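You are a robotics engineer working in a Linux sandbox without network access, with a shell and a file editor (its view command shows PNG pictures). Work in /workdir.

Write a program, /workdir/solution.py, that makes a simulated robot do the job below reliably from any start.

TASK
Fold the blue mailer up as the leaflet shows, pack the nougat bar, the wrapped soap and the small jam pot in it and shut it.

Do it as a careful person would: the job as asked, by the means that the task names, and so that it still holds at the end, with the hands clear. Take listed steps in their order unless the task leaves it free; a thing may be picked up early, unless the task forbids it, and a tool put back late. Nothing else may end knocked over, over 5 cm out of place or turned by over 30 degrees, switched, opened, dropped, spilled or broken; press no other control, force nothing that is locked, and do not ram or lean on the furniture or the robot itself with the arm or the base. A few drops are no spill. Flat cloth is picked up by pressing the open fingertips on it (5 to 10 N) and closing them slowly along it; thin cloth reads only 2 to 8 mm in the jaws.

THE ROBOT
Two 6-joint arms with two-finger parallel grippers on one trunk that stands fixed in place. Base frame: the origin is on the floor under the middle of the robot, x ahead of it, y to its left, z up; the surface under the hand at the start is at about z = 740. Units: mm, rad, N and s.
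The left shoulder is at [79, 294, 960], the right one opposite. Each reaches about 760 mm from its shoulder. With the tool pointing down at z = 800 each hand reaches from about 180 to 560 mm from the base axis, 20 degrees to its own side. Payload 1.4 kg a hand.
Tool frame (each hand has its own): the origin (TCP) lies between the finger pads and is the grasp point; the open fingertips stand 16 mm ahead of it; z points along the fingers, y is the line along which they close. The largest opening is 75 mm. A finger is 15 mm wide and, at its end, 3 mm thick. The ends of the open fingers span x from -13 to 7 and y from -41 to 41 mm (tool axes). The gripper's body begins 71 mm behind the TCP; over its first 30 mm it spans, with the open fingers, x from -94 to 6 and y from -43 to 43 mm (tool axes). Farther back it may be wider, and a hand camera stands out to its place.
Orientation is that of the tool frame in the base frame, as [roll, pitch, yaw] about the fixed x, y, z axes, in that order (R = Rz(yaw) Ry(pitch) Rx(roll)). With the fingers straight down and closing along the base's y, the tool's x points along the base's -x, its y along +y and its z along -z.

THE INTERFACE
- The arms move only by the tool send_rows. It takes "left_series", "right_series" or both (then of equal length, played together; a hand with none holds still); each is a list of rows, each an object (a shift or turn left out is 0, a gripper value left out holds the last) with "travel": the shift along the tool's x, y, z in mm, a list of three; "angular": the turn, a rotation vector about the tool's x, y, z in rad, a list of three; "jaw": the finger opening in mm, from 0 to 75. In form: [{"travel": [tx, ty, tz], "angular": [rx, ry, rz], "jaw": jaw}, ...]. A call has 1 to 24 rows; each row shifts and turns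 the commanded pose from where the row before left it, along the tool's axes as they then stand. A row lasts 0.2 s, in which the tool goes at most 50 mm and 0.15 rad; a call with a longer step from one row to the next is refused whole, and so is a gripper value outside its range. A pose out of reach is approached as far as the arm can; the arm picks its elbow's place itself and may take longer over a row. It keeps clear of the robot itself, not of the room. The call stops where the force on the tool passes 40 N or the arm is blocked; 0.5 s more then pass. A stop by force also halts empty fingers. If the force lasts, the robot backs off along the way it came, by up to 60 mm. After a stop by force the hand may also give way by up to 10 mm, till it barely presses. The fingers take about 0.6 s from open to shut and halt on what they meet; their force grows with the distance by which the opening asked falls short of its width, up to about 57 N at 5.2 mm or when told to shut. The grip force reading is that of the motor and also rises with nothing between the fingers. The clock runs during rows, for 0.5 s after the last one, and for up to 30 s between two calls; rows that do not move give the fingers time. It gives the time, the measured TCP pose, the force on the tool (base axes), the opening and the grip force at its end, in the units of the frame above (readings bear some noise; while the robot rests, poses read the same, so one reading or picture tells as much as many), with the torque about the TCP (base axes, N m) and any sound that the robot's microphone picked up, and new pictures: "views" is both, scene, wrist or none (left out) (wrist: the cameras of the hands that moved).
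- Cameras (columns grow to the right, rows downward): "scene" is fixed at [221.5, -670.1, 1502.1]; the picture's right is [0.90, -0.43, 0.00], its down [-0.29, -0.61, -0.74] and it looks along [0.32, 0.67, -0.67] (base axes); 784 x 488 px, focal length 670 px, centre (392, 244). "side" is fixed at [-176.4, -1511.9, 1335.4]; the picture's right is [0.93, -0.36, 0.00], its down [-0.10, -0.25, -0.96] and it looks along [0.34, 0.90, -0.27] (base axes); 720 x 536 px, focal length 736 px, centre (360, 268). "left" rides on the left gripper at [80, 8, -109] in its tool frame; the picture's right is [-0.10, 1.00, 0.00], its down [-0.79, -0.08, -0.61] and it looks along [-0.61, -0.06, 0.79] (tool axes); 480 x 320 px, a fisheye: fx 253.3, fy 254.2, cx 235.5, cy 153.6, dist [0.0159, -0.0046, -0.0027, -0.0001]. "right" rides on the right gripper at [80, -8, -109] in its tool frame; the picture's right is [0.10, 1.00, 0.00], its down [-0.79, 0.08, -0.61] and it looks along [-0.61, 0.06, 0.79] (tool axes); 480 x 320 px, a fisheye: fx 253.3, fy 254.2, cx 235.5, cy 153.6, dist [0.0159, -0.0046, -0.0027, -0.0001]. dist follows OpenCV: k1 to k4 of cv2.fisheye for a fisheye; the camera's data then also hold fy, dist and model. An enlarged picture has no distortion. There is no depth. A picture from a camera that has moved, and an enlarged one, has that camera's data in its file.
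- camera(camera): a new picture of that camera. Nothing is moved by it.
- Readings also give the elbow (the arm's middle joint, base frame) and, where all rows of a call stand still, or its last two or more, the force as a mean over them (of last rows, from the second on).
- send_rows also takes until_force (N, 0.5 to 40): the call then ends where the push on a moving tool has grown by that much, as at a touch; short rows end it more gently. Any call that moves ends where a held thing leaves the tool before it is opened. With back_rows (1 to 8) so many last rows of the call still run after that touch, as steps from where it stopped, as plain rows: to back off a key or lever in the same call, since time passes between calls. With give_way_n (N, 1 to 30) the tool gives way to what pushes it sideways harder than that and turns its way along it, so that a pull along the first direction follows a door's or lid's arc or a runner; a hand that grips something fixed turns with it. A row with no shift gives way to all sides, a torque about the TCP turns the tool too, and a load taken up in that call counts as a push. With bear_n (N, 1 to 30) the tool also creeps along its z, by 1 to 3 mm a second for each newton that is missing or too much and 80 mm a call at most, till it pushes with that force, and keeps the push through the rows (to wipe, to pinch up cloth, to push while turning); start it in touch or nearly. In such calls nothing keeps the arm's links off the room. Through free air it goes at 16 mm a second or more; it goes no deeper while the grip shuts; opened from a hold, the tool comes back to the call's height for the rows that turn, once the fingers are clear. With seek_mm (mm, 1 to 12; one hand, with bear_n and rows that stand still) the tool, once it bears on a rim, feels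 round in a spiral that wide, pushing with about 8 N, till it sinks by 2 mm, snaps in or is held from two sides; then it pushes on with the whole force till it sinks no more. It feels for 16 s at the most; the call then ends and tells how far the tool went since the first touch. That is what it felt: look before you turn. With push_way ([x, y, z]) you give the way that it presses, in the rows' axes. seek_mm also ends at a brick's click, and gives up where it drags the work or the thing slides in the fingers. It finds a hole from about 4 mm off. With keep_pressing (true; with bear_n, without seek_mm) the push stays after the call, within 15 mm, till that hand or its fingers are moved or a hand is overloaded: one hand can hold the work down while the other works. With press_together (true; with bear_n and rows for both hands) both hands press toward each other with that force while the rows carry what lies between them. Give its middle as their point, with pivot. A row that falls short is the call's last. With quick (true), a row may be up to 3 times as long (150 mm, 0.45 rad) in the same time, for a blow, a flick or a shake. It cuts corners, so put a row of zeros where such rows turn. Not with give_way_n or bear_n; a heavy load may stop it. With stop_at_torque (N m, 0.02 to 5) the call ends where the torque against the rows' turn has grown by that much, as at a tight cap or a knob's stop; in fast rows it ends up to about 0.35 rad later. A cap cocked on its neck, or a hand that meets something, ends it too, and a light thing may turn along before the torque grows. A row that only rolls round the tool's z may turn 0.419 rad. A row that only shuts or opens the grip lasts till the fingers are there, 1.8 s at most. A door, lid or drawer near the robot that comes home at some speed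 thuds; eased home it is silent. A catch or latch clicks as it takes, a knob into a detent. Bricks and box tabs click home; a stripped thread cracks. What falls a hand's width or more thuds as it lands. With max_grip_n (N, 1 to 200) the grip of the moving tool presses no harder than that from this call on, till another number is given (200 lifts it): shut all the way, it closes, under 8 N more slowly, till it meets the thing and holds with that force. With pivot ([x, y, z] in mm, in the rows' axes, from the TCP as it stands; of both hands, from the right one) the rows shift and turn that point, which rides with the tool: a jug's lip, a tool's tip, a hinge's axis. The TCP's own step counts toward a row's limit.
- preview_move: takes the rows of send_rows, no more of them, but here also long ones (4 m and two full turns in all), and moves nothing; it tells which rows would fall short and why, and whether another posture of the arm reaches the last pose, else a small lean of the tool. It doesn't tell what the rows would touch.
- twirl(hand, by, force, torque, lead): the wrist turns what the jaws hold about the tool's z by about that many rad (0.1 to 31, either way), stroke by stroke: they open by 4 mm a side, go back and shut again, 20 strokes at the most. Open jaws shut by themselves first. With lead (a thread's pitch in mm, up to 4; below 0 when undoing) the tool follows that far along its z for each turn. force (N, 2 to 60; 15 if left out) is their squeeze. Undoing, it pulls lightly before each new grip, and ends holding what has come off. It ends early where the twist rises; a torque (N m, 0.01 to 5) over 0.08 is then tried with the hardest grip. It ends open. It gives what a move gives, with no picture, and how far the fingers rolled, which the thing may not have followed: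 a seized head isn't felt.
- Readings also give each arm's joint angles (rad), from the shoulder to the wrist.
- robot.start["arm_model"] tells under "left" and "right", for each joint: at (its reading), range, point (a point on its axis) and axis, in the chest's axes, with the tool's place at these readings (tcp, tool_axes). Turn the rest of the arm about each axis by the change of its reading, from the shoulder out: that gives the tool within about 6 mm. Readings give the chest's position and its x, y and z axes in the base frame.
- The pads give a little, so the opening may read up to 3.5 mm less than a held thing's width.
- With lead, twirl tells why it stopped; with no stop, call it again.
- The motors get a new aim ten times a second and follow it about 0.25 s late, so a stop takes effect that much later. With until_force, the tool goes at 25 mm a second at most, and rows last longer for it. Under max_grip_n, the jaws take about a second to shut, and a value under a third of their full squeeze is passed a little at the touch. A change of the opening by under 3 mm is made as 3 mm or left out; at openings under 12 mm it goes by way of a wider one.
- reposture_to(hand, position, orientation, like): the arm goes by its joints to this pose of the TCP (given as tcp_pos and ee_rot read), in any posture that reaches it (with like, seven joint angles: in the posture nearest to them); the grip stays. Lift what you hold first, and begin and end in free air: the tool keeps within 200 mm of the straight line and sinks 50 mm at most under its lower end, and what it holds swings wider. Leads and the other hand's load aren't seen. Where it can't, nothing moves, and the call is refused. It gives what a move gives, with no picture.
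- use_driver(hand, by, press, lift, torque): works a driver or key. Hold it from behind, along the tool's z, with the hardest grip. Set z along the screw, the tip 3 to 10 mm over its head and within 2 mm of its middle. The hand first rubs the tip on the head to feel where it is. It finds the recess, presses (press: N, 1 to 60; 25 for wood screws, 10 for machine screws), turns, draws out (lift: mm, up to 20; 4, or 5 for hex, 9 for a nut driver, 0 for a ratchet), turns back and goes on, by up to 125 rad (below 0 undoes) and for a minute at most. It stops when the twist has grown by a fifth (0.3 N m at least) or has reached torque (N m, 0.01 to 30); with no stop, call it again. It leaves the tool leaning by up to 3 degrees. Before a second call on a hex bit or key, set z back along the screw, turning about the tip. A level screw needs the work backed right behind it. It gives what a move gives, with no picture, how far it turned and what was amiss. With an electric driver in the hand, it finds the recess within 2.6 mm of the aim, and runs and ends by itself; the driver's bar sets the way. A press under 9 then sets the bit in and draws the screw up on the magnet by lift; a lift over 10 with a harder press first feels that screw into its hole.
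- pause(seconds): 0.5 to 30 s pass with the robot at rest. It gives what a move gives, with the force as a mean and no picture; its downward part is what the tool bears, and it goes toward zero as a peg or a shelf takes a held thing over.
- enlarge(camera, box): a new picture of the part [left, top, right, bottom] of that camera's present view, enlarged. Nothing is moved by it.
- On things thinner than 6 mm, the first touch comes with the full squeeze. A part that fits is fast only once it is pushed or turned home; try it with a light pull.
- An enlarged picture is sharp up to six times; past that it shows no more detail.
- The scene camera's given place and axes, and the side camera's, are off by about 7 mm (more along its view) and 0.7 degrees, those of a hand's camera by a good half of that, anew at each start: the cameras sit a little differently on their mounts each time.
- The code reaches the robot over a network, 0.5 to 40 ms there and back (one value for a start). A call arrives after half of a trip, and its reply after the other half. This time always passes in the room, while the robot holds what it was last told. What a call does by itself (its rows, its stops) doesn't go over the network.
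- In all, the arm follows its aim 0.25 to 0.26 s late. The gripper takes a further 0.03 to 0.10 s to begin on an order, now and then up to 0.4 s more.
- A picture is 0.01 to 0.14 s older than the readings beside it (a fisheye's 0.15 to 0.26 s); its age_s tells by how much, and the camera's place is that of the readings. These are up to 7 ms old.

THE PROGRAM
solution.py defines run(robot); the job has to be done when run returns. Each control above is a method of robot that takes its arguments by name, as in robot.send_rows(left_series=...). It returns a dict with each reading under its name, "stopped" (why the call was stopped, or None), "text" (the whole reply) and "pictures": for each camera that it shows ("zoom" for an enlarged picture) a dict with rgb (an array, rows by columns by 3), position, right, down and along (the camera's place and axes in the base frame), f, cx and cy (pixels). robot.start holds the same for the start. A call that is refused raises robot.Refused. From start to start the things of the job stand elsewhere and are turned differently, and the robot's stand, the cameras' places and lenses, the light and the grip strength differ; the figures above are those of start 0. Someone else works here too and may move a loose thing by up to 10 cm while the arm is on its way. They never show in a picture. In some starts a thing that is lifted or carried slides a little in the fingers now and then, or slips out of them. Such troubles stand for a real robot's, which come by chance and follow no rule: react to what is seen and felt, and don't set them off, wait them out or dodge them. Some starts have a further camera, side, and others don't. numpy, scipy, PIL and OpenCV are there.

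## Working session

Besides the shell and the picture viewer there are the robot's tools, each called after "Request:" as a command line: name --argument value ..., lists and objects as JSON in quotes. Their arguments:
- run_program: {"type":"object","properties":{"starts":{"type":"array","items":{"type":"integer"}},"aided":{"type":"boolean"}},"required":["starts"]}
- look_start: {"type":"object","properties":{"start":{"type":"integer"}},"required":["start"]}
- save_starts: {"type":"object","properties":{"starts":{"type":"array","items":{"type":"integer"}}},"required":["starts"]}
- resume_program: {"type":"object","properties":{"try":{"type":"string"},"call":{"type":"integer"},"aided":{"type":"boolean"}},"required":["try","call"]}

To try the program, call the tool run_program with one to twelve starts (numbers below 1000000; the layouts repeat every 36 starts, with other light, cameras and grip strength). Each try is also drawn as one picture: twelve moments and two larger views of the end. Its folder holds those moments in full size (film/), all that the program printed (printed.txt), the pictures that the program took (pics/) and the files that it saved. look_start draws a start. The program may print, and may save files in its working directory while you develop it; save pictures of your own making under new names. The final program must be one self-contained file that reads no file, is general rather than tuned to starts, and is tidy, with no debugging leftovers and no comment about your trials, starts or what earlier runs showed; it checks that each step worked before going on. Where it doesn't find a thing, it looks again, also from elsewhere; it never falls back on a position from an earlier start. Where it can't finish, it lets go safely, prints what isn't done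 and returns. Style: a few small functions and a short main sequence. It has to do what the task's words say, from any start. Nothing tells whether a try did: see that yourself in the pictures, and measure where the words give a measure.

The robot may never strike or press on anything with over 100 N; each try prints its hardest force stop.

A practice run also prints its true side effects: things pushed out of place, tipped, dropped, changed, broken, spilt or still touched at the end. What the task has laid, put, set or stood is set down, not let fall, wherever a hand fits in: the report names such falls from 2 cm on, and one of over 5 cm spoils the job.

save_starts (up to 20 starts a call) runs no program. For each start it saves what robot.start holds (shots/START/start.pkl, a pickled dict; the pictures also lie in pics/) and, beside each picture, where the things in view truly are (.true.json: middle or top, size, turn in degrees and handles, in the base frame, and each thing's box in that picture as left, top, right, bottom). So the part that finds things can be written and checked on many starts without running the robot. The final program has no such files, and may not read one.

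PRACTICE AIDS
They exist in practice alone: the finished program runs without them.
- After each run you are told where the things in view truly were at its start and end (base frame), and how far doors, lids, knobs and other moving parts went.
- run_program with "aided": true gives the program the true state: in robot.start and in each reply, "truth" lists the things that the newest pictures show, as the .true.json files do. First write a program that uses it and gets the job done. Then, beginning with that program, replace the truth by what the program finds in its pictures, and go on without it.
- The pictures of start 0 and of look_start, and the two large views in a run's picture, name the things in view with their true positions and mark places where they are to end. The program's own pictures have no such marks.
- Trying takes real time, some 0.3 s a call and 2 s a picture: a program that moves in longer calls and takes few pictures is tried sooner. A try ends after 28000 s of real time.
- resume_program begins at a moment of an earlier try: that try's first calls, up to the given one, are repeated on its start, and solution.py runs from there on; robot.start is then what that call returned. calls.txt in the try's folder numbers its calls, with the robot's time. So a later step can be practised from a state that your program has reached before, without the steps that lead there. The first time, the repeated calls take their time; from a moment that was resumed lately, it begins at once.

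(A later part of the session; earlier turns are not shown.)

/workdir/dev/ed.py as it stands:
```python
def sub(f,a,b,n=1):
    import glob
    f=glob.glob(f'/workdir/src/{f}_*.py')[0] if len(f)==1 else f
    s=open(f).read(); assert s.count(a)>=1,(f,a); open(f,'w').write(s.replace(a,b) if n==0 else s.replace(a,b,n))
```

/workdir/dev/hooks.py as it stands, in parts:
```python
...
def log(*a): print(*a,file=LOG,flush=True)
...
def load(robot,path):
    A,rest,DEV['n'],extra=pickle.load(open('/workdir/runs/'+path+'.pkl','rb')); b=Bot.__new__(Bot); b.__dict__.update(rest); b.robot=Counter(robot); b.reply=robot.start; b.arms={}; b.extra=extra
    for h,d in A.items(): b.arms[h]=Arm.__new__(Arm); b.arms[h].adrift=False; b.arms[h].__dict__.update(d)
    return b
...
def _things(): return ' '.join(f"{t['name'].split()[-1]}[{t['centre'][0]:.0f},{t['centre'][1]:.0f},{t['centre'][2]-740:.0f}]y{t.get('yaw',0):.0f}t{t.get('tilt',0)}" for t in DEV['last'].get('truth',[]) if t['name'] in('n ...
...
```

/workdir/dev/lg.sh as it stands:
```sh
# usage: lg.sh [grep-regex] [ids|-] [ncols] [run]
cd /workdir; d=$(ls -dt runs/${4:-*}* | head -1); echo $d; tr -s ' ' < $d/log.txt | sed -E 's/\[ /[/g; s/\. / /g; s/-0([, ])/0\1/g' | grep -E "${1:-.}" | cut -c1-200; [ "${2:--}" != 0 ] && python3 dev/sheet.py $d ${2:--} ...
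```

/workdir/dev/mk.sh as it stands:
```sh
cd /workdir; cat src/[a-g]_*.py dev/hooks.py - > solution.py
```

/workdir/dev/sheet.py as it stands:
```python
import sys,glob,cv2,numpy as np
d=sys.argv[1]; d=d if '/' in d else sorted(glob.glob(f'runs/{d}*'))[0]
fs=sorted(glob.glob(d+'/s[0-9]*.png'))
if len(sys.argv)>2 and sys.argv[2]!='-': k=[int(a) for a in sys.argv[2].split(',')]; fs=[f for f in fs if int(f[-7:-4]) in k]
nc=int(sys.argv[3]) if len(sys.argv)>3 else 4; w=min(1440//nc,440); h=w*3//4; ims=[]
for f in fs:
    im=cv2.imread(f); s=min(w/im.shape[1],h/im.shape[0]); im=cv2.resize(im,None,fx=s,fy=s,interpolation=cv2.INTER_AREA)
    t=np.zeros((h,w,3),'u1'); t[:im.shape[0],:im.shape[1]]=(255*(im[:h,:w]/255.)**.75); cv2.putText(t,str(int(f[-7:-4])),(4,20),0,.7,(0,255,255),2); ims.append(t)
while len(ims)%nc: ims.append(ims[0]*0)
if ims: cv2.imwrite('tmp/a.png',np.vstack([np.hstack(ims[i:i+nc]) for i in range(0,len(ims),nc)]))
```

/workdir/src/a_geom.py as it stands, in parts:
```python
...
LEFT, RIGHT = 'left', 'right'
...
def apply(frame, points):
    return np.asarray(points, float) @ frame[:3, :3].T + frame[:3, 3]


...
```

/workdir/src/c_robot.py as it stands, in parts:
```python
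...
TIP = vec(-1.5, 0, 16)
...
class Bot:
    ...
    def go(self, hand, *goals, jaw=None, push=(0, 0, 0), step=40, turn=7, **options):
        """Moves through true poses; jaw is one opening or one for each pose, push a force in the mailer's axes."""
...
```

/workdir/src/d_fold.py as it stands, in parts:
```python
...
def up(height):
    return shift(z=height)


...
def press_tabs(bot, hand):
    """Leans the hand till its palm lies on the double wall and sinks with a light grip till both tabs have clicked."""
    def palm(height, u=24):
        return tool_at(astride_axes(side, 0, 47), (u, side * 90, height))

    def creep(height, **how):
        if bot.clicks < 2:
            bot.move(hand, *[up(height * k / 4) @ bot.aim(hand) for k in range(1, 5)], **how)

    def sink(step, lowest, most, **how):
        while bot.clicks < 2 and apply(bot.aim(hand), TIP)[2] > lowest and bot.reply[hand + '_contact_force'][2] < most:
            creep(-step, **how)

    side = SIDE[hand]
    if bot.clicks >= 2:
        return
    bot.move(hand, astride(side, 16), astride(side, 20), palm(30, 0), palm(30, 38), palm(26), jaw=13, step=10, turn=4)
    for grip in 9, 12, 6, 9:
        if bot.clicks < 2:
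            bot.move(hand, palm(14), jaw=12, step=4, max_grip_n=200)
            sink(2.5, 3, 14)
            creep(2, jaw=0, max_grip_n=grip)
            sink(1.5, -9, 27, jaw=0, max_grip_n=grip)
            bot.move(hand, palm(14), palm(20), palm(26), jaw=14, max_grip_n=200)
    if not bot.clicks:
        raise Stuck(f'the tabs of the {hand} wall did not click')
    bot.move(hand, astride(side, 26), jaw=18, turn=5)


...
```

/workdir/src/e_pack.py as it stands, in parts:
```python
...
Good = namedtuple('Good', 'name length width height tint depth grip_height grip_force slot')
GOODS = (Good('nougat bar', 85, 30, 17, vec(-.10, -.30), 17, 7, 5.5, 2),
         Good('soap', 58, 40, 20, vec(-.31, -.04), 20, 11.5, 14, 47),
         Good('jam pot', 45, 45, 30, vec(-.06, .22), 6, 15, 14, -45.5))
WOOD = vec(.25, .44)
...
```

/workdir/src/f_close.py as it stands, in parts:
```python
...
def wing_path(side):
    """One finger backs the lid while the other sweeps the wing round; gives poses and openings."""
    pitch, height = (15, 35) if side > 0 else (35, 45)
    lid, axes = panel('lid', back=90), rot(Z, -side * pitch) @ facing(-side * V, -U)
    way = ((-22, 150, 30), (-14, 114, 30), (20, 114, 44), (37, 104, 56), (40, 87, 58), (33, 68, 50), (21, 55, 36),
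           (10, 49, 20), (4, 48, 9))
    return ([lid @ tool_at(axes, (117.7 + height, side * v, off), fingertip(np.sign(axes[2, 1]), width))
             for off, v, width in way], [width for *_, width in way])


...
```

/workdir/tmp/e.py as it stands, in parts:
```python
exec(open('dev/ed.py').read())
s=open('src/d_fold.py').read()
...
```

```bash
cd /workdir && grep -B5 -A12 "TEXT 248" runs/076_start80/log.txt | cut -c1-170; grep -B3 -A8 "TEXT 93" runs/076_start98/log.txt | cut -c1-150; grep -B12 -m1 "^253 l" runs/075_start65/log.txt | cut -c1-150 | tail -5; ls runs/075_start65/pics | tail -22 | head -8
```

```text
243 l 364 pack_goods to -164,310,76 e 0,-0,1 F -5,-4,-0 w 75.1 g0 | bar[486,141,8]y116t0 soap[684,50,10]y136t0 pot[680,146,15]y-144t0
  GOOD nougat bar 0.87 (array([477., 139.]), 115) | bar[486,141,8]y116t0 soap[684,50,10]y136t0 pot[680,146,15]y-144t0
SAVED packnoug at call 245
246 l 367 pack to -150,303,6 e -1,0,1 F 0,-0,0 w 52.1 g0 | bar[486,141,8]y116t0 soap[684,50,10]y136t0 pot[680,146,15]y-144t0
247 l 370 pack to -150,303,6 e -0,0,-0 F -2,-1,0 w 29.2 g7 | bar[487,141,9]y116t0 soap[684,50,10]y136t0 pot[680,146,15]y-144t0
   TEXT 248 stopped in row 4 (left hand): the held thing left the tool; the commanded pose is now the measured one
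250 l 373 pack to -155,305,42 e 1,1,1 F -4,-3,-0 w 0.0 g14 | bar[480,147,8]y116t0 soap[684,50,10]y136t0 pot[680,146,15]y-144t0
251 l 376 survey_goods to -343,215,199 e -1,0,-1 F -2,-0,-2 w 74.8 g0 | rwt=81 riw=98 bw=89 fw=89 [402,-184,0] y-40 t0
  GOOD nougat bar 0.77 (array([471., 144.]), 115) | bar[480,147,8]y116t0 soap[684,50,10]y136t0 pot[680,146,15]y-144t0
255 l 381 pack_goods to -172,310,76 e -1,1,-0 F -5,-2,1 w 74.8 g0 | bar[480,147,8]y116t0 soap[684,50,10]y136t0 pot[680,146,15]y-144t0
  GOOD nougat bar 0.88 (array([471., 146.]), 115) | bar[480,147,8]y116t0 soap[684,50,10]y136t0 pot[680,146,15]y-144t0
SAVED packnoug at call 257
258 l 384 pack to -159,304,6 e -0,0,0 F -0,0,1 w 51.6 g0 | bar[480,147,8]y116t0 soap[684,50,10]y136t0 pot[680,146,15]y-144t0
259 l 387 pack to -159,304,6 e -0,1,-1 F 1,0,-2 w 29.2 g8 | bar[481,148,9]y115t0 soap[684,50,10]y136t0 pot[680,146,15]y-144t0
260 l 389 pack to -164,307,42 e -1,-1,-2 F -3,-1,-2 w 29.2 g8 | bar[476,151,43]y115t0 soap[684,50,10]y136t0 pot[680,146,15]y-144t0
261 l 391 pack to -30,175,45 e -1,-2,-0 F -9,0,0 w 29.2 g8 | bar[497,-33,47]y139t0 soap[684,50,10]y136t0 pot[680,146,15]y-144t0
262 l 392 pack to -30,175,89 e -0,-1,-2 F 0,0,-4 w 29.2 g8 | bar[498,-34,88]y139t1 soap[684,50,10]y136t0 pot[680,146,15]y-144t0
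  LOOK 13 l pack n=193/299 d [-0.  1. -1. -2. -2.  1.] box 392,-185,-40.4 l=0.5(-0.1) | 402,-184,0] y-40 t0
90 r 114 pry_front to -83,-25,-0 e -2,3,-2 F -3,-1,11 w 71.8 g0 | fw=18 [365,-164,0] y0 t0
91 r 115 pry_front to -83,-25,-0 e -4,1,-3 F -0,1,29 w 71.8 g0 | fw=18 [365,-164,0] y0 t0
92 r 121 pry_front to -82,-25,-0 e -4,1,-3 F -2,1,28 w 67.6 g7 | fw=18 [364,-164,0] y0 t0
   TEXT 93 stopped in row 10 (right hand): the force on the tool passed its limit at 40 N (the readings are from after the stop); the commanded pose i
93 r 124 pry_front to -84,-25,15 e 0,0,0 F -1,0,3 w 57.7 g1 | fw=42 [365,-165,1] y0 t1
94 r 125 take_front_wall to -84,-25,15 e -4,1,2 F -1,2,7 w 74.5 g0 | fw=19 [370,-164,1] y0 t0
95 r 125 take_front_wall to -84,-25,40 e 3,3,-5 F -0,-0,-2 w 74.8 g0 | fw=19 [370,-164,1] y0 t0
96 r 127 hover_at_front to -83,-25,45 e 4,2,-4 F 3,2,-2 w 71.8 g0 | fw=19 [370,-164,1] y0 t0
  LOOK 4 r hover_at_front n=111/178 d [-0.  0. -0.  4. -0. -0.] box 375,-167,-0.0 f=18.2(19.1) | 370,-164,1] y0 t0
100 r 130 pinch_front to -99,-25,6 e -1,-1,0 F 1,-0,2 w 38.9 g0 | fw=19 [370,-164,1] y0 t0
101 r 131 pinch_front to -94,-25,5 e -1,-0,-0 F -1,-1,1 w 38.9 g0 | fw=19 [370,-164,1] y0 t0
102 r 133 pinch_front to -96,-25,7 e -1,0,-1 F -1,-0,2 w 27.8 g9 | fw=20 [369,-164,0] y0 t0
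249 l 382 pack to -30,175,133 e -0,-1,-4 F 1,-1,-1 w 46.7 | lwt=79 liw=100 fw=89 bw=89 [402,-181,0] y-41 t0
250 l 384 pack_goods to -117,296,82 e -0,-1,-3 F 7,2,-1 w 74.6 | rwt=81 lwt=79 liw=100 riw=98 [402,-181,0] y-41 t0
  GOOD jam pot 0.65 (array([524., 113.]), -12) | bar[700,3,8]y-179t0 soap[434,-150,13]y-40t0 pot[517,113,15]y152t0
SAVED packjam  at call 252
253 l 386 pack to -103,301,12 e 0,-1,-2 F -3,1,1 w 66.7 | rwt=81 lwt=79 liw=100 riw=98 [402,-181,0] y-41 t0
559_left.json
559_left.png
562_left.json
562_left.png
571_left.json
571_left.png
574_left.json
574_left.png
```

```bash
cd /workdir && python3 - <<'E'
exec(open('dev/ed.py').read())
sub('e',"5.5, 2),","5.5, 0),"); sub('e',"14, 47),","14, 44),"); sub('e',"14, -45.5))","14, -46))")
sub('d',"def palm(height, u=24):","def palm(height, u=36):")
sub('d',"palm(30, 0), palm(30, 38), palm(26)","palm(30, 0), palm(30, 42), palm(26)")
E
sh dev/mk.sh <<'E'
def run(robot):
    DEV['packing']=1
    bot=load(robot,'075_start65/packjam '); DEV['last']=robot.start
    g,take,leave=bot.extra['args']; good=GOODS[2]
    log(_things()); bot.go(LEFT, up(25) @ take @ up(-10), take, jaw=min(75, good.width + 22), step=15); log(_things(),apply(take,TIP))
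    r=bot.robot.camera(camera='left'); cv2.imwrite('s001.png',r['pictures']['left']['rgb'][...,::-1])
    bot.go(LEFT, *[up(k / 10) @ take for k in range(7)], jaw=0, max_grip_n=good.grip_force); log(_things())
    r=bot.robot.camera(camera='left'); cv2.imwrite('s002.png',r['pictures']['left']['rgb'][...,::-1])
E
ls runs/075_start65/*.pkl | grep pack
```

```text
runs/075_start65/pack_goods.pkl
runs/075_start65/packjam .pkl
runs/075_start65/packsoap.pkl
```

Request:
resume_program --try "075_start65" --call 252 --aided true

```text
start 65: the program ran to its end; ended at 392 s after 4 calls; force stops 0; side effects: none; picture: runs/077_start65/film.png
truly, at the start (base frame, mm): blue mailer middle [480.0, -230.0, 741.0], turned -83.0 degrees; nougat bar middle [700.0, 3.0, 748.0], turned -179.0 degrees; blue mailer inside top [484.0, -230.0, 743.0], turned -83.0 degrees; wrapped soap middle [390.0, 33.0, 750.0], turned -30.0 degrees; small jam pot middle [517.0, 113.0, 755.0], turned 152.0 degrees; blue mailer front wall middle [394.0, -241.0, 741.0], turned to 0.0 degrees (shut 90.0, open 0.0); blue mailer left front ear middle [381.0, -127.0, 741.0], turned to -0.0 degrees (shut 90.0, open 0.0); blue mailer left outer wall middle [465.0, -107.0, 741.0], turned to -0.0 degrees (shut 90.0, open 0.0); blue mailer right front ear middle [409.0, -355.0, 741.0], turned to -0.0 degrees (shut 90.0, open 0.0); blue mailer left wall top middle [460.0, -73.0, 741.0], turned to 0.0 degrees (shut 90.0, open 0.0); blue mailer left inner wall middle [456.0, -40.0, 741.0], turned to 0.0 degrees (shut 90.0, open 0.0); blue mailer right outer wall middle [495.0, -353.0, 741.0], turned to -0.0 degrees (shut 90.0, open 0.0); blue mailer back wall middle [566.0,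 -220.0, 741.0], turned to -0.0 degrees (shut 90.0, open 0.0); blue mailer left back ear middle [551.0, -106.0, 741.0], turned to 0.0 degrees (shut 90.0, open 0.0); blue mailer right wall top middle [499.0, -387.0, 741.0], turned to 0.0 degrees (shut 90.0, open 0.0); blue mailer right back ear middle [579.0, -334.0, 741.0], turned to 0.0 degrees (shut 90.0, open 0.0)
truly, at the end (base frame, mm): blue mailer middle [402.0, -181.0, 741.0], turned -131.0 degrees; nougat bar middle [700.0, 3.0, 748.0], turned -179.0 degrees; blue mailer inside top [405.0, -184.0, 743.0], turned -131.0 degrees; wrapped soap middle [434.0, -150.0, 753.0], turned -40.0 degrees; small jam pot middle [463.0, 58.0, 762.0], turned 152.0 degrees; blue mailer right lid wing middle [377.0, -298.0, 858.0], turned to 0.2 degrees (shut 90.0, open 0.0); blue mailer left front ear middle [437.0, -92.0, 771.0], turned to 89.5 degrees (shut 90.0, open 0.0); blue mailer right wall top middle [343.0, -249.0, 803.0], turned to 80.8 degrees (shut 90.0, open 0.0); blue mailer left outer wall middle [463.0, -111.0, 772.0], turned to 89.6 degrees (shut 90.0, open 0.0); blue mailer left wall top middle [461.0, -113.0, 803.0], turned to 78.9 degrees (shut 90.0, open 0.0); blue mailer left inner wall middle [459.0, -116.0, 774.0], turned to 100.3 degrees (shut 90.0, open 0.0); blue mailer tuck flap middle [446.0, -220.0, 939.0], turned to 0.6 degrees (shut 90.0, open 0.0); blue mailer right back ear middle [367.0, -270.0, 771.0], turned to 89.5 degrees (shut 90.0, open 0.0); blue mailer right outer wall middle [340.0, -252.0, 772.0], turned to 89.6 degrees (shut 90.0, open 0.0); blue mailer left back ear middle [485.0, -134.0, 771.0], turned to 89.5 degrees (shut 90.0, open 0.0); blue mailer right inner wall middle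 [345.0, -246.0, 774.0], turned to 98.4 degrees (shut 90.0, open 0.0)
truly, parts that move: blue mailer front wall turns from 90 (shut) to 0 (open) degrees: 0 at the start, 0 to 136.8 on the way, 89.1 at the end; blue mailer left front ear turns from 90 (shut) to 0 (open) degrees: -0 at the start, -1.5 to 165.7 on the way, 89.5 at the end; blue mailer left outer wall turns from 90 (shut) to 0 (open) degrees: -0 at the start, -3.5 to 90.5 on the way, 89.6 at the end; blue mailer right front ear turns from 90 (shut) to 0 (open) degrees: -0 at the start, -1.5 to 172 on the way, 89.5 at the end; blue mailer left wall top turns from 90 (shut) to 0 (open) degrees: 0 at the start, -0.1 to 79.6 on the way, 78.9 at the end; blue mailer left inner wall turns from 90 (shut) to 0 (open) degrees: 0 at the start, 0 to 124.9 on the way, 100.3 at the end; blue mailer right outer wall turns from 90 (shut) to 0 (open) degrees: -0 at the start, -1.2 to 90.4 on the way, 89.6 at the end; blue mailer back wall turns from 90 (shut) to 0 (open) degrees: -0 at the start, -2 to 90.4 on the way, 89.1 at the end
```

```bash
cd /workdir && sh dev/lg.sh . 1,2 2
```

```text
runs/077_start65
bar[700,3,8]y-179t0 soap[434,-150,13]y-40t0 pot[517,113,15]y152t0
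253 l 386 run to -103,301,12 e 0,-1,-2 F 1,1,0 w 66.7 g0 | rwt=81 lwt=79 liw=100 riw=98 [402,-181,0] y-41 t0
bar[700,3,8]y-179t0 soap[434,-150,13]y-40t0 pot[463,58,22]y152t89 [524 113 755.]
255 l 392 run to -103,301,13 e -2,-1,-4 F 3,1,0 w 0.0 g38 | rwt=81 lwt=79 liw=100 riw=98 [402,-181,0] y-41 t0
bar[700,3,8]y-179t0 soap[434,-150,13]y-40t0 pot[463,58,22]y152t89
```

View /workdir/tmp/a.png

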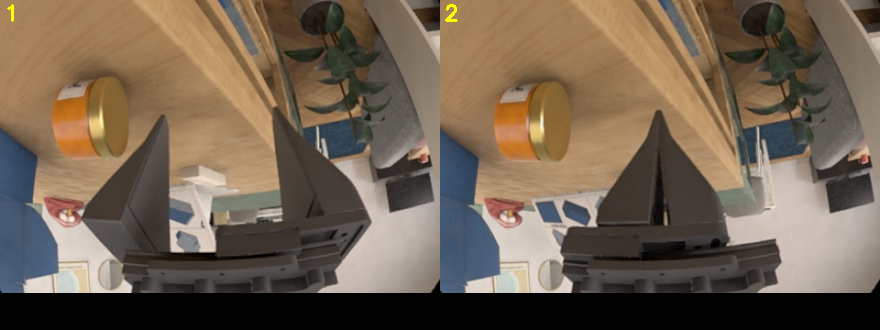

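```bash
cd /workdir; python3 tmp/d7.py 2>&1 | tail -4 | cut -c1-300; sh dev/mk.sh <<'E'
run=whole
E
```

```text
(no output)
```

Request:
run_program --starts '[109,111,112,113,115,117,121,123,126,129,135,139]' --aided true

```text
start 109: the program ran to its end; ended at 499 s after 325 calls; force stops 0; side effects: none; picture: runs/078_start109/film.png
truly, at the start (base frame, mm): blue mailer middle [357.0, -116.0, 741.0], turned -90.0 degrees; nougat bar middle [606.0, 113.0, 748.0], turned 103.0 degrees; blue mailer inside top [361.0, -116.0, 743.0], turned -90.0 degrees; wrapped soap middle [484.0, 109.0, 750.0], turned -23.0 degrees; small jam pot middle [332.0, 160.0, 755.0], turned -97.0 degrees; blue mailer front wall middle [270.0, -116.0, 741.0], turned to 0.0 degrees (shut 90.0, open 0.0); blue mailer right front ear middle [271.0, -231.0, 741.0], turned to -0.0 degrees (shut 90.0, open 0.0); blue mailer right outer wall middle [356.0, -240.0, 741.0], turned to -0.0 degrees (shut 90.0, open 0.0); blue mailer left front ear middle [272.0, -1.0, 741.0], turned to -0.0 degrees (shut 90.0, open 0.0); blue mailer back wall middle [444.0, -117.0, 741.0], turned to -0.0 degrees (shut 90.0, open 0.0); blue mailer right wall top middle [356.0, -274.0, 741.0], turned to 0.0 degrees (shut 90.0, open 0.0); blue mailer left outer wall middle [358.0, 8.0, 741.0], turned to -0.0 degrees (shut 90.0, open 0.0); blue mailer right back ear middle [442.0, -232.0, 741.0], turned to 0.0 degrees (shut 90.0, open 0.0); blue mailer right inner wall middle [356.0, -307.0, 741.0], turned to 0.0 degrees (shut 90.0, open 0.0); blue mailer left wall top middle [358.0, 42.0, 741.0], turned to 0.0 degrees (shut 90.0, open 0.0); blue mailer left back ear middle [443.0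, -2.0, 741.0], turned to 0.0 degrees (shut 90.0, open 0.0)
truly, at the end (base frame, mm): blue mailer middle [385.0, -87.0, 741.0], turned -91.0 degrees; blue mailer right wall top middle [384.0, -177.0, 803.0], turned to 81.3 degrees (shut 90.0, open 0.0); blue mailer right outer wall middle [384.0, -181.0, 772.0], turned to 89.6 degrees (shut 90.0, open 0.0); blue mailer right inner wall middle [384.0, -174.0, 774.0], turned to 97.9 degrees (shut 90.0, open 0.0); blue mailer right lid wing middle [384.0, -168.0, 780.0], turned to 92.4 degrees (shut 90.0, open 0.0); blue mailer lid middle [385.0, -87.0, 802.0], turned to 89.1 degrees (shut 90.0, open 0.0); blue mailer tuck flap middle [331.0, -86.0, 775.0], turned to 90.5 degrees (shut 90.0, open 0.0); blue mailer front wall middle [328.0, -86.0, 772.0], turned to 89.1 degrees (shut 90.0, open 0.0); blue mailer back wall middle [441.0, -88.0, 772.0], turned to 91.3 degrees (shut 90.0, open 0.0); blue mailer left wall top middle [386.0, 3.0, 803.0], turned to 79.4 degrees (shut 90.0, open 0.0); blue mailer left lid wing middle [386.0, -10.0, 780.0], turned to 103.3 degrees (shut 90.0, open 0.0); blue mailer left outer wall middle [386.0, 6.0, 772.0], turned to 89.6 degrees (shut 90.0, open 0.0)
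truly, parts that move: blue mailer front wall turns from 90 (shut) to 0 (open) degrees: 0 at the start, 0 to 138.3 on the way, 89.1 at the end; blue mailer right front ear turns from 90 (shut) to 0 (open) degrees: -0 at the start, -2.8 to 172 on the way, 89.5 at the end; blue mailer right outer wall turns from 90 (shut) to 0 (open) degrees: -0 at the start, -1.4 to 90.4 on the way, 89.6 at the end; blue mailer left front ear turns from 90 (shut) to 0 (open) degrees: -0 at the start, -2.7 to 166.3 on the way, 89.5 at the end; blue mailer back wall turns from 90 (shut) to 0 (open) degrees: -0 at the start, -0.2 to 92.4 on the way, 91.3 at the end; blue mailer right wall top turns from 90 (shut) to 0 (open) degrees: 0 at the start, 0 to 99.4 on the way, 81.3 at the end; blue mailer left outer wall turns from 90 (shut) to 0 (open) degrees: -0 at the start, -5.1 to 90.5 on the way, 89.6 at the end; blue mailer right back ear turns from 90 (shut) to 0 (open) degrees: 0 at the start, -1.3 to 172 on the way, 89.5 at the end
The mailer is folded, packed and shut.

start 111: the program ran to its end; ended at 545 s after 367 calls; force stops 2, the hardest at 56 N; side effects: none; picture: runs/078_start111/film.png
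truly, at the start (base frame, mm): blue mailer middle [326.0, -225.0, 741.0], turned -81.0 degrees; nougat bar middle [386.0, 136.0, 748.0], turned 98.0 degrees; blue mailer inside top [330.0, -224.0, 743.0], turned -81.0 degrees; wrapped soap middle [327.0, 90.0, 750.0], turned 95.0 degrees; small jam pot middle [241.0, 167.0, 755.0], turned -102.0 degrees; blue mailer left inner wall middle [297.0, -36.0, 741.0], turned to 0.0 degrees (shut 90.0, open 0.0); blue mailer left wall top middle [302.0, -69.0, 741.0], turned to 0.0 degrees (shut 90.0, open 0.0); blue mailer left outer wall middle [307.0, -102.0, 741.0], turned to -0.0 degrees (shut 90.0, open 0.0); blue mailer front wall middle [241.0, -238.0, 741.0], turned to 0.0 degrees (shut 90.0, open 0.0); blue mailer left front ear middle [224.0, -125.0, 741.0], turned to -0.0 degrees (shut 90.0, open 0.0); blue mailer left back ear middle [393.0, -98.0, 741.0], turned to 0.0 degrees (shut 90.0, open 0.0); blue mailer back wall middle [412.0, -211.0, 741.0], turned to -0.0 degrees (shut 90.0, open 0.0); blue mailer left lid wing middle [481.0, -95.0, 741.0], turned to 0.0 degrees (shut 90.0, open 0.0); blue mailer right front ear middle [259.0, -352.0, 741.0], turned to -0.0 degrees (shut 90.0, open 0.0); blue mailer right outer wall middle [345.0, -347.0, 741.0], turned to -0.0 degrees (shut 90.0, open 0.0); blue mailer right back ear middle [429.0, -325.0, 741.0], turned to 0.0 degrees (shut 90.0, open 0.0)
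truly, at the end (base frame, mm): blue mailer middle [393.0, -88.0, 741.0], turned -89.0 degrees; blue mailer right wall top middle [394.0, -178.0, 803.0], turned to 83.9 degrees (shut 90.0, open 0.0); blue mailer right outer wall middle [394.0, -181.0, 772.0], turned to 89.6 degrees (shut 90.0, open 0.0); blue mailer right lid wing middle [393.0, -169.0, 780.0], turned to 91.0 degrees (shut 90.0, open 0.0); blue mailer right inner wall middle [394.0, -174.0, 773.0], turned to 95.4 degrees (shut 90.0, open 0.0); blue mailer lid middle [393.0, -88.0, 802.0], turned to 88.8 degrees (shut 90.0, open 0.0); blue mailer tuck flap middle [339.0, -88.0, 775.0], turned to 90.8 degrees (shut 90.0, open 0.0); blue mailer front wall middle [336.0, -88.0, 772.0], turned to 89.1 degrees (shut 90.0, open 0.0); blue mailer back wall middle [448.0, -87.0, 772.0], turned to 91.3 degrees (shut 90.0, open 0.0); blue mailer left wall top middle [391.0, 3.0, 803.0], turned to 80.3 degrees (shut 90.0, open 0.0); blue mailer left lid wing middle [391.0, -11.0, 781.0], turned to 103.3 degrees (shut 90.0, open 0.0); blue mailer left outer wall middle [391.0, 6.0, 772.0], turned to 89.6 degrees (shut 90.0, open 0.0)
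truly, parts that move: blue mailer left inner wall turns from 90 (shut) to 0 (open) degrees: 0 at the start, 0 to 124.4 on the way, 99 at the end; blue mailer left wall top turns from 90 (shut) to 0 (open) degrees: 0 at the start, 0 to 80.4 on the way, 80.3 at the end; blue mailer left outer wall turns from 90 (shut) to 0 (open) degrees: -0 at the start, -2.9 to 90.5 on the way, 89.6 at the end; blue mailer front wall turns from 90 (shut) to 0 (open) degrees: 0 at the start, 0 to 137.7 on the way, 89.1 at the end; blue mailer left front ear turns from 90 (shut) to 0 (open) degrees: -0 at the start, -2.3 to 166.2 on the way, 89.5 at the end; blue mailer left back ear turns from 90 (shut) to 0 (open) degrees: 0 at the start, -1.2 to 172 on the way, 89.5 at the end; blue mailer back wall turns from 90 (shut) to 0 (open) degrees: -0 at the start, -2.8 to 92.4 on the way, 91.3 at the end; blue mailer left lid wing turns from 90 (shut) to 0 (open) degrees: 0 at the start, 0 to 172 on the way, 103.3 at the end
The mailer is folded, packed and shut.

start 112: the program ran to its end; ended at 518 s after 357 calls; force stops 0; side effects: none; picture: runs/078_start112/film.png
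truly, at the start (base frame, mm): blue mailer middle [441.0, -288.0, 741.0], turned -115.0 degrees; nougat bar middle [515.0, 36.0, 748.0], turned 166.0 degrees; blue mailer inside top [445.0, -290.0, 743.0], turned -115.0 degrees; wrapped soap middle [416.0, -19.0, 750.0], turned 17.0 degrees; small jam pot middle [340.0, 20.0, 755.0], turned 104.0 degrees; blue mailer right front ear middle [315.0, -356.0, 741.0], turned to -0.0 degrees (shut 90.0, open 0.0); blue mailer right outer wall middle [389.0, -400.0, 741.0], turned to -0.0 degrees (shut 90.0, open 0.0); blue mailer right wall top middle [374.0, -431.0, 741.0], turned to 0.0 degrees (shut 90.0, open 0.0); blue mailer front wall middle [362.0, -251.0, 741.0], turned to 0.0 degrees (shut 90.0, open 0.0); blue mailer right inner wall middle [360.0, -461.0, 741.0], turned to 0.0 degrees (shut 90.0, open 0.0); blue mailer right back ear middle [470.0, -428.0, 741.0], turned to 0.0 degrees (shut 90.0, open 0.0); blue mailer back wall middle [520.0, -325.0, 741.0], turned to -0.0 degrees (shut 90.0, open 0.0); blue mailer left front ear middle [412.0, -148.0, 741.0], turned to -0.0 degrees (shut 90.0, open 0.0); blue mailer left outer wall middle [493.0, -175.0, 741.0], turned to -0.0 degrees (shut 90.0, open 0.0); blue mailer right lid wing middle [554.0, -456.0, 741.0], turned to 0.0 degrees (shut 90.0, open 0.0); blue mailer lid middle [597.0, -361.0, 741.0], turned to -0.0 degrees (shut 90.0, open 0.0)
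truly, at the end (base frame, mm): blue mailer middle [392.0, -187.0, 741.0], turned -129.0 degrees; nougat bar middle [515.0, 36.0, 748.0], turned 166.0 degrees; blue mailer inside top [395.0, -190.0, 743.0], turned -129.0 degrees; wrapped soap middle [419.0, 50.0, 750.0], turned 28.0 degrees; small jam pot middle [362.0, -219.0, 758.0], turned 109.0 degrees; blue mailer right lid wing middle [372.0, -305.0, 858.0], turned to 0.0 degrees (shut 90.0, open 0.0); blue mailer right wall top middle [335.0, -258.0, 803.0], turned to 81.1 degrees (shut 90.0, open 0.0); blue mailer tuck flap middle [438.0, -224.0, 939.0], turned to 1.2 degrees (shut 90.0, open 0.0); blue mailer right outer wall middle [333.0, -260.0, 772.0], turned to 89.6 degrees (shut 90.0, open 0.0); blue mailer right inner wall middle [338.0, -255.0, 774.0], turned to 98.2 degrees (shut 90.0, open 0.0); blue mailer lid middle [437.0, -223.0, 857.0], turned to 0.1 degrees (shut 90.0, open 0.0); blue mailer back wall middle [436.0, -223.0, 772.0], turned to 89.1 degrees (shut 90.0, open 0.0); blue mailer front wall middle [347.0, -152.0, 772.0], turned to 89.1 degrees (shut 90.0, open 0.0); blue mailer left lid wing middle [502.0, -142.0, 858.0], turned to 0.0 degrees (shut 90.0, open 0.0); blue mailer left wall top middle [448.0, -117.0, 803.0], turned to 80.4 degrees (shut 90.0, open 0.0); blue mailer left inner wall middle [446.0, -120.0, 774.0], turned to 98.9 degrees (shut 90.0, open 0.0)
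truly, parts that move: blue mailer right front ear turns from 90 (shut) to 0 (open) degrees: -0 at the start, -1.9 to 172 on the way, 89.5 at the end; blue mailer right outer wall turns from 90 (shut) to 0 (open) degrees: -0 at the start, -1.2 to 90.4 on the way, 89.6 at the end; blue mailer right wall top turns from 90 (shut) to 0 (open) degrees: 0 at the start, 0 to 98.8 on the way, 81.1 at the end; blue mailer front wall turns from 90 (shut) to 0 (open) degrees: 0 at the start, 0 to 137.2 on the way, 89.1 at the end; blue mailer right inner wall turns from 90 (shut) to 0 (open) degrees: 0 at the start, 0 to 108 on the way, 98.2 at the end; blue mailer right back ear turns from 90 (shut) to 0 (open) degrees: 0 at the start, -1.3 to 172 on the way, 89.5 at the end; blue mailer back wall turns from 90 (shut) to 0 (open) degrees: -0 at the start, -1.9 to 89.1 on the way, 89.1 at the end; blue mailer left front ear turns from 90 (shut) to 0 (open) degrees: -0 at the start, -1.9 to 166 on the way, 89.5 at the end
Stopped: not packed: nougat bar, soap. Not done: packing the goods, shutting the lid

start 113: the program ran to its end; ended at 542 s after 358 calls; force stops 0; side effects: none; picture: runs/078_start113/film.png
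truly, at the start (base frame, mm): blue mailer middle [448.0, -145.0, 741.0], turned -76.0 degrees; nougat bar middle [642.0, 175.0, 748.0], turned -28.0 degrees; blue mailer inside top [452.0, -144.0, 743.0], turned -76.0 degrees; wrapped soap middle [467.0, 172.0, 750.0], turned 91.0 degrees; small jam pot middle [606.0, 101.0, 755.0], turned 90.0 degrees; blue mailer left front ear middle [338.0, -54.0, 741.0], turned to -0.0 degrees (shut 90.0, open 0.0); blue mailer front wall middle [364.0, -166.0, 741.0], turned to 0.0 degrees (shut 90.0, open 0.0); blue mailer left outer wall middle [419.0, -25.0, 741.0], turned to -0.0 degrees (shut 90.0, open 0.0); blue mailer left wall top middle [411.0, 8.0, 741.0], turned to 0.0 degrees (shut 90.0, open 0.0); blue mailer left inner wall middle [403.0, 41.0, 741.0], turned to 0.0 degrees (shut 90.0, open 0.0); blue mailer right front ear middle [393.0, -277.0, 741.0], turned to -0.0 degrees (shut 90.0, open 0.0); blue mailer left back ear middle [504.0, -13.0, 741.0], turned to 0.0 degrees (shut 90.0, open 0.0); blue mailer right outer wall middle [478.0, -266.0, 741.0], turned to -0.0 degrees (shut 90.0, open 0.0); blue mailer back wall middle [533.0, -124.0, 741.0], turned to -0.0 degrees (shut 90.0, open 0.0); blue mailer right wall top middle [486.0, -298.0, 741.0], turned to 0.0 degrees (shut 90.0, open 0.0); blue mailer right inner wall middle [494.0, -331.0, 741.0], turned to 0.0 degrees (shut 90.0, open 0.0)
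truly, at the end (base frame, mm): blue mailer middle [409.0, -80.0, 741.0], turned -90.0 degrees; blue mailer right wall top middle [409.0, -171.0, 803.0], turned to 82.5 degrees (shut 90.0, open 0.0); blue mailer right outer wall middle [409.0, -174.0, 772.0], turned to 89.6 degrees (shut 90.0, open 0.0); blue mailer right inner wall middle [409.0, -167.0, 773.0], turned to 96.8 degrees (shut 90.0, open 0.0); blue mailer right lid wing middle [409.0, -162.0, 779.0], turned to 92.1 degrees (shut 90.0, open 0.0); blue mailer lid middle [409.0, -80.0, 801.0], turned to 90.0 degrees (shut 90.0, open 0.0); blue mailer tuck flap middle [355.0, -80.0, 773.0], turned to 89.6 degrees (shut 90.0, open 0.0); blue mailer front wall middle [352.0, -80.0, 772.0], turned to 89.1 degrees (shut 90.0, open 0.0); blue mailer back wall middle [465.0, -81.0, 772.0], turned to 91.3 degrees (shut 90.0, open 0.0); blue mailer left wall top middle [409.0, 10.0, 803.0], turned to 79.6 degrees (shut 90.0, open 0.0); blue mailer left lid wing middle [409.0, -3.0, 779.0], turned to 103.3 degrees (shut 90.0, open 0.0); blue mailer left outer wall middle [409.0, 13.0, 772.0], turned to 89.6 degrees (shut 90.0, open 0.0)
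truly, parts that move: blue mailer left front ear turns from 90 (shut) to 0 (open) degrees: -0 at the start, -2.7 to 166.8 on the way, 89.5 at the end; blue mailer front wall turns from 90 (shut) to 0 (open) degrees: 0 at the start, 0 to 138.2 on the way, 89.1 at the end; blue mailer left outer wall turns from 90 (shut) to 0 (open) degrees: -0 at the start, -6.7 to 90.5 on the way, 89.6 at the end; blue mailer left wall top turns from 90 (shut) to 0 (open) degrees: 0 at the start, -1.7 to 80.3 on the way, 79.6 at the end; blue mailer left inner wall turns from 90 (shut) to 0 (open) degrees: 0 at the start, -1 to 124.8 on the way, 99.6 at the end; blue mailer right front ear turns from 90 (shut) to 0 (open) degrees: -0 at the start, -2.7 to 172 on the way, 89.5 at the end; blue mailer left back ear turns from 90 (shut) to 0 (open) degrees: 0 at the start, -1.7 to 172 on the way, 89.5 at the end; blue mailer right outer wall turns from 90 (shut) to 0 (open) degrees: -0 at the start, -1.1 to 90.4 on the way, 89.6 at the end
The mailer is folded, packed and shut.

start 115: the program ran to its end; ended at 193 s after 180 calls; force stops 0; side effects: none; picture: runs/078_start115/film.png
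truly, at the start (base frame, mm): blue mailer middle [463.0, -234.0, 741.0], turned -98.0 degrees; nougat bar middle [375.0, 46.0, 748.0], turned 15.0 degrees; blue mailer inside top [467.0, -235.0, 743.0], turned -98.0 degrees; wrapped soap middle [508.0, 44.0, 750.0], turned -66.0 degrees; small jam pot middle [357.0, 123.0, 755.0], turned -169.0 degrees; blue mailer front wall middle [377.0, -222.0, 741.0], turned to 0.0 degrees (shut 90.0, open 0.0); blue mailer right front ear middle [362.0, -336.0, 741.0], turned to -0.0 degrees (shut 90.0, open 0.0); blue mailer left front ear middle [394.0, -108.0, 741.0], turned to -0.0 degrees (shut 90.0, open 0.0); blue mailer right outer wall middle [445.0, -357.0, 741.0], turned to -0.0 degrees (shut 90.0, open 0.0); blue mailer left outer wall middle [481.0, -112.0, 741.0], turned to -0.0 degrees (shut 90.0, open 0.0); blue mailer right wall top middle [440.0, -391.0, 741.0], turned to 0.0 degrees (shut 90.0, open 0.0); blue mailer left wall top middle [485.0, -78.0, 741.0], turned to 0.0 degrees (shut 90.0, open 0.0); blue mailer back wall middle [549.0, -247.0, 741.0], turned to -0.0 degrees (shut 90.0, open 0.0); blue mailer right inner wall middle [435.0, -423.0, 741.0], turned to 0.0 degrees (shut 90.0, open 0.0); blue mailer left inner wall middle [490.0, -45.0, 741.0], turned to 0.0 degrees (shut 90.0, open 0.0); blue mailer right back ear middle [531.0, -360.0, 741.0], turned to 0.0 degrees (shut 90.0, open 0.0)
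truly, at the end (base frame, mm): blue mailer middle [463.0, -234.0, 741.0], turned -98.0 degrees; nougat bar middle [375.0, 46.0, 748.0], turned 15.0 degrees; blue mailer inside top [467.0, -235.0, 743.0], turned -98.0 degrees; wrapped soap middle [508.0, 44.0, 750.0], turned -66.0 degrees; small jam pot middle [357.0, 123.0, 755.0], turned -169.0 degrees; blue mailer right front ear middle [362.0, -336.0, 741.0], turned to -0.0 degrees (shut 90.0, open 0.0); blue mailer right inner wall middle [435.0, -423.0, 741.0], turned to 0.0 degrees (shut 90.0, open 0.0); blue mailer right wall top middle [440.0, -391.0, 741.0], turned to 0.0 degrees (shut 90.0, open 0.0); blue mailer right outer wall middle [445.0, -357.0, 741.0], turned to -0.0 degrees (shut 90.0, open 0.0); blue mailer front wall middle [377.0, -222.0, 741.0], turned to 0.0 degrees (shut 90.0, open 0.0); blue mailer right back ear middle [531.0, -360.0, 741.0], turned to 0.0 degrees (shut 90.0, open 0.0); blue mailer back wall middle [549.0, -247.0, 741.0], turned to -0.0 degrees (shut 90.0, open 0.0); blue mailer left front ear middle [394.0, -108.0, 741.0], turned to -0.0 degrees (shut 90.0, open 0.0); blue mailer right lid wing middle [619.0, -363.0, 741.0], turned to 0.0 degrees (shut 90.0, open 0.0); blue mailer left outer wall middle [481.0, -112.0, 741.0], turned to -0.0 degrees (shut 90.0, open 0.0); blue mailer lid middle [633.0, -259.0, 741.0], turned to -0.0 degrees (shut 90.0, open 0.0)
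truly, parts that move: blue mailer front wall turns from 90 (shut) to 0 (open) degrees: 0 at the start, 0 to 0 on the way, 0 at the end; blue mailer right front ear turns from 90 (shut) to 0 (open) degrees: -0 at the start, -0 to -0 on the way, -0 at the end; blue mailer left front ear turns from 90 (shut) to 0 (open) degrees: -0 at the start, -0 to -0 on the way, -0 at the end; blue mailer right outer wall turns from 90 (shut) to 0 (open) degrees: -0 at the start, -0 to -0 on the way, -0 at the end; blue mailer left outer wall turns from 90 (shut) to 0 (open) degrees: -0 at the start, -0 to -0 on the way, -0 at the end; blue mailer right wall top turns from 90 (shut) to 0 (open) degrees: 0 at the start, 0 to 0 on the way, 0 at the end; blue mailer left wall top turns from 90 (shut) to 0 (open) degrees: 0 at the start, 0 to 0 on the way, 0 at the end; blue mailer back wall turns from 90 (shut) to 0 (open) degrees: -0 at the start, -0 to -0 on the way, -0 at the end
Stopped: the flat mailer was not found. Not done: finding the mailer, folding it, packing the goods, shutting the lid

start 117: the program ran to its end; ended at 219 s after 161 calls; force stops 0; side effects: none; picture: runs/078_start117/film.png
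truly, at the start (base frame, mm): blue mailer middle [318.0, -105.0, 741.0], turned -128.0 degrees; nougat bar middle [407.0, 189.0, 748.0], turned -56.0 degrees; blue mailer inside top [321.0, -107.0, 743.0], turned -128.0 degrees; wrapped soap middle [219.0, 210.0, 750.0], turned 26.0 degrees; small jam pot middle [326.0, 184.0, 755.0], turned -81.0 degrees; blue mailer front wall middle [249.0, -52.0, 741.0], turned to 0.0 degrees (shut 90.0, open 0.0); blue mailer left front ear middle [320.0, 39.0, 741.0], turned to -0.0 degrees (shut 90.0, open 0.0); blue mailer right front ear middle [180.0, -144.0, 741.0], turned to -0.0 degrees (shut 90.0, open 0.0); blue mailer left outer wall middle [393.0, -6.0, 741.0], turned to -0.0 degrees (shut 90.0, open 0.0); blue mailer right outer wall middle [242.0, -203.0, 741.0], turned to -0.0 degrees (shut 90.0, open 0.0); blue mailer back wall middle [387.0, -158.0, 741.0], turned to -0.0 degrees (shut 90.0, open 0.0); blue mailer left wall top middle [414.0, 21.0, 741.0], turned to 0.0 degrees (shut 90.0, open 0.0); blue mailer right wall top middle [221.0, -230.0, 741.0], turned to 0.0 degrees (shut 90.0, open 0.0); blue mailer left back ear middle [455.0, -66.0, 741.0], turned to 0.0 degrees (shut 90.0, open 0.0); blue mailer right back ear middle [315.0, -248.0, 741.0], turned to 0.0 degrees (shut 90.0, open 0.0); blue mailer left inner wall middle [434.0, 47.0, 741.0], turned to 0.0 degrees (shut 90.0, open 0.0)
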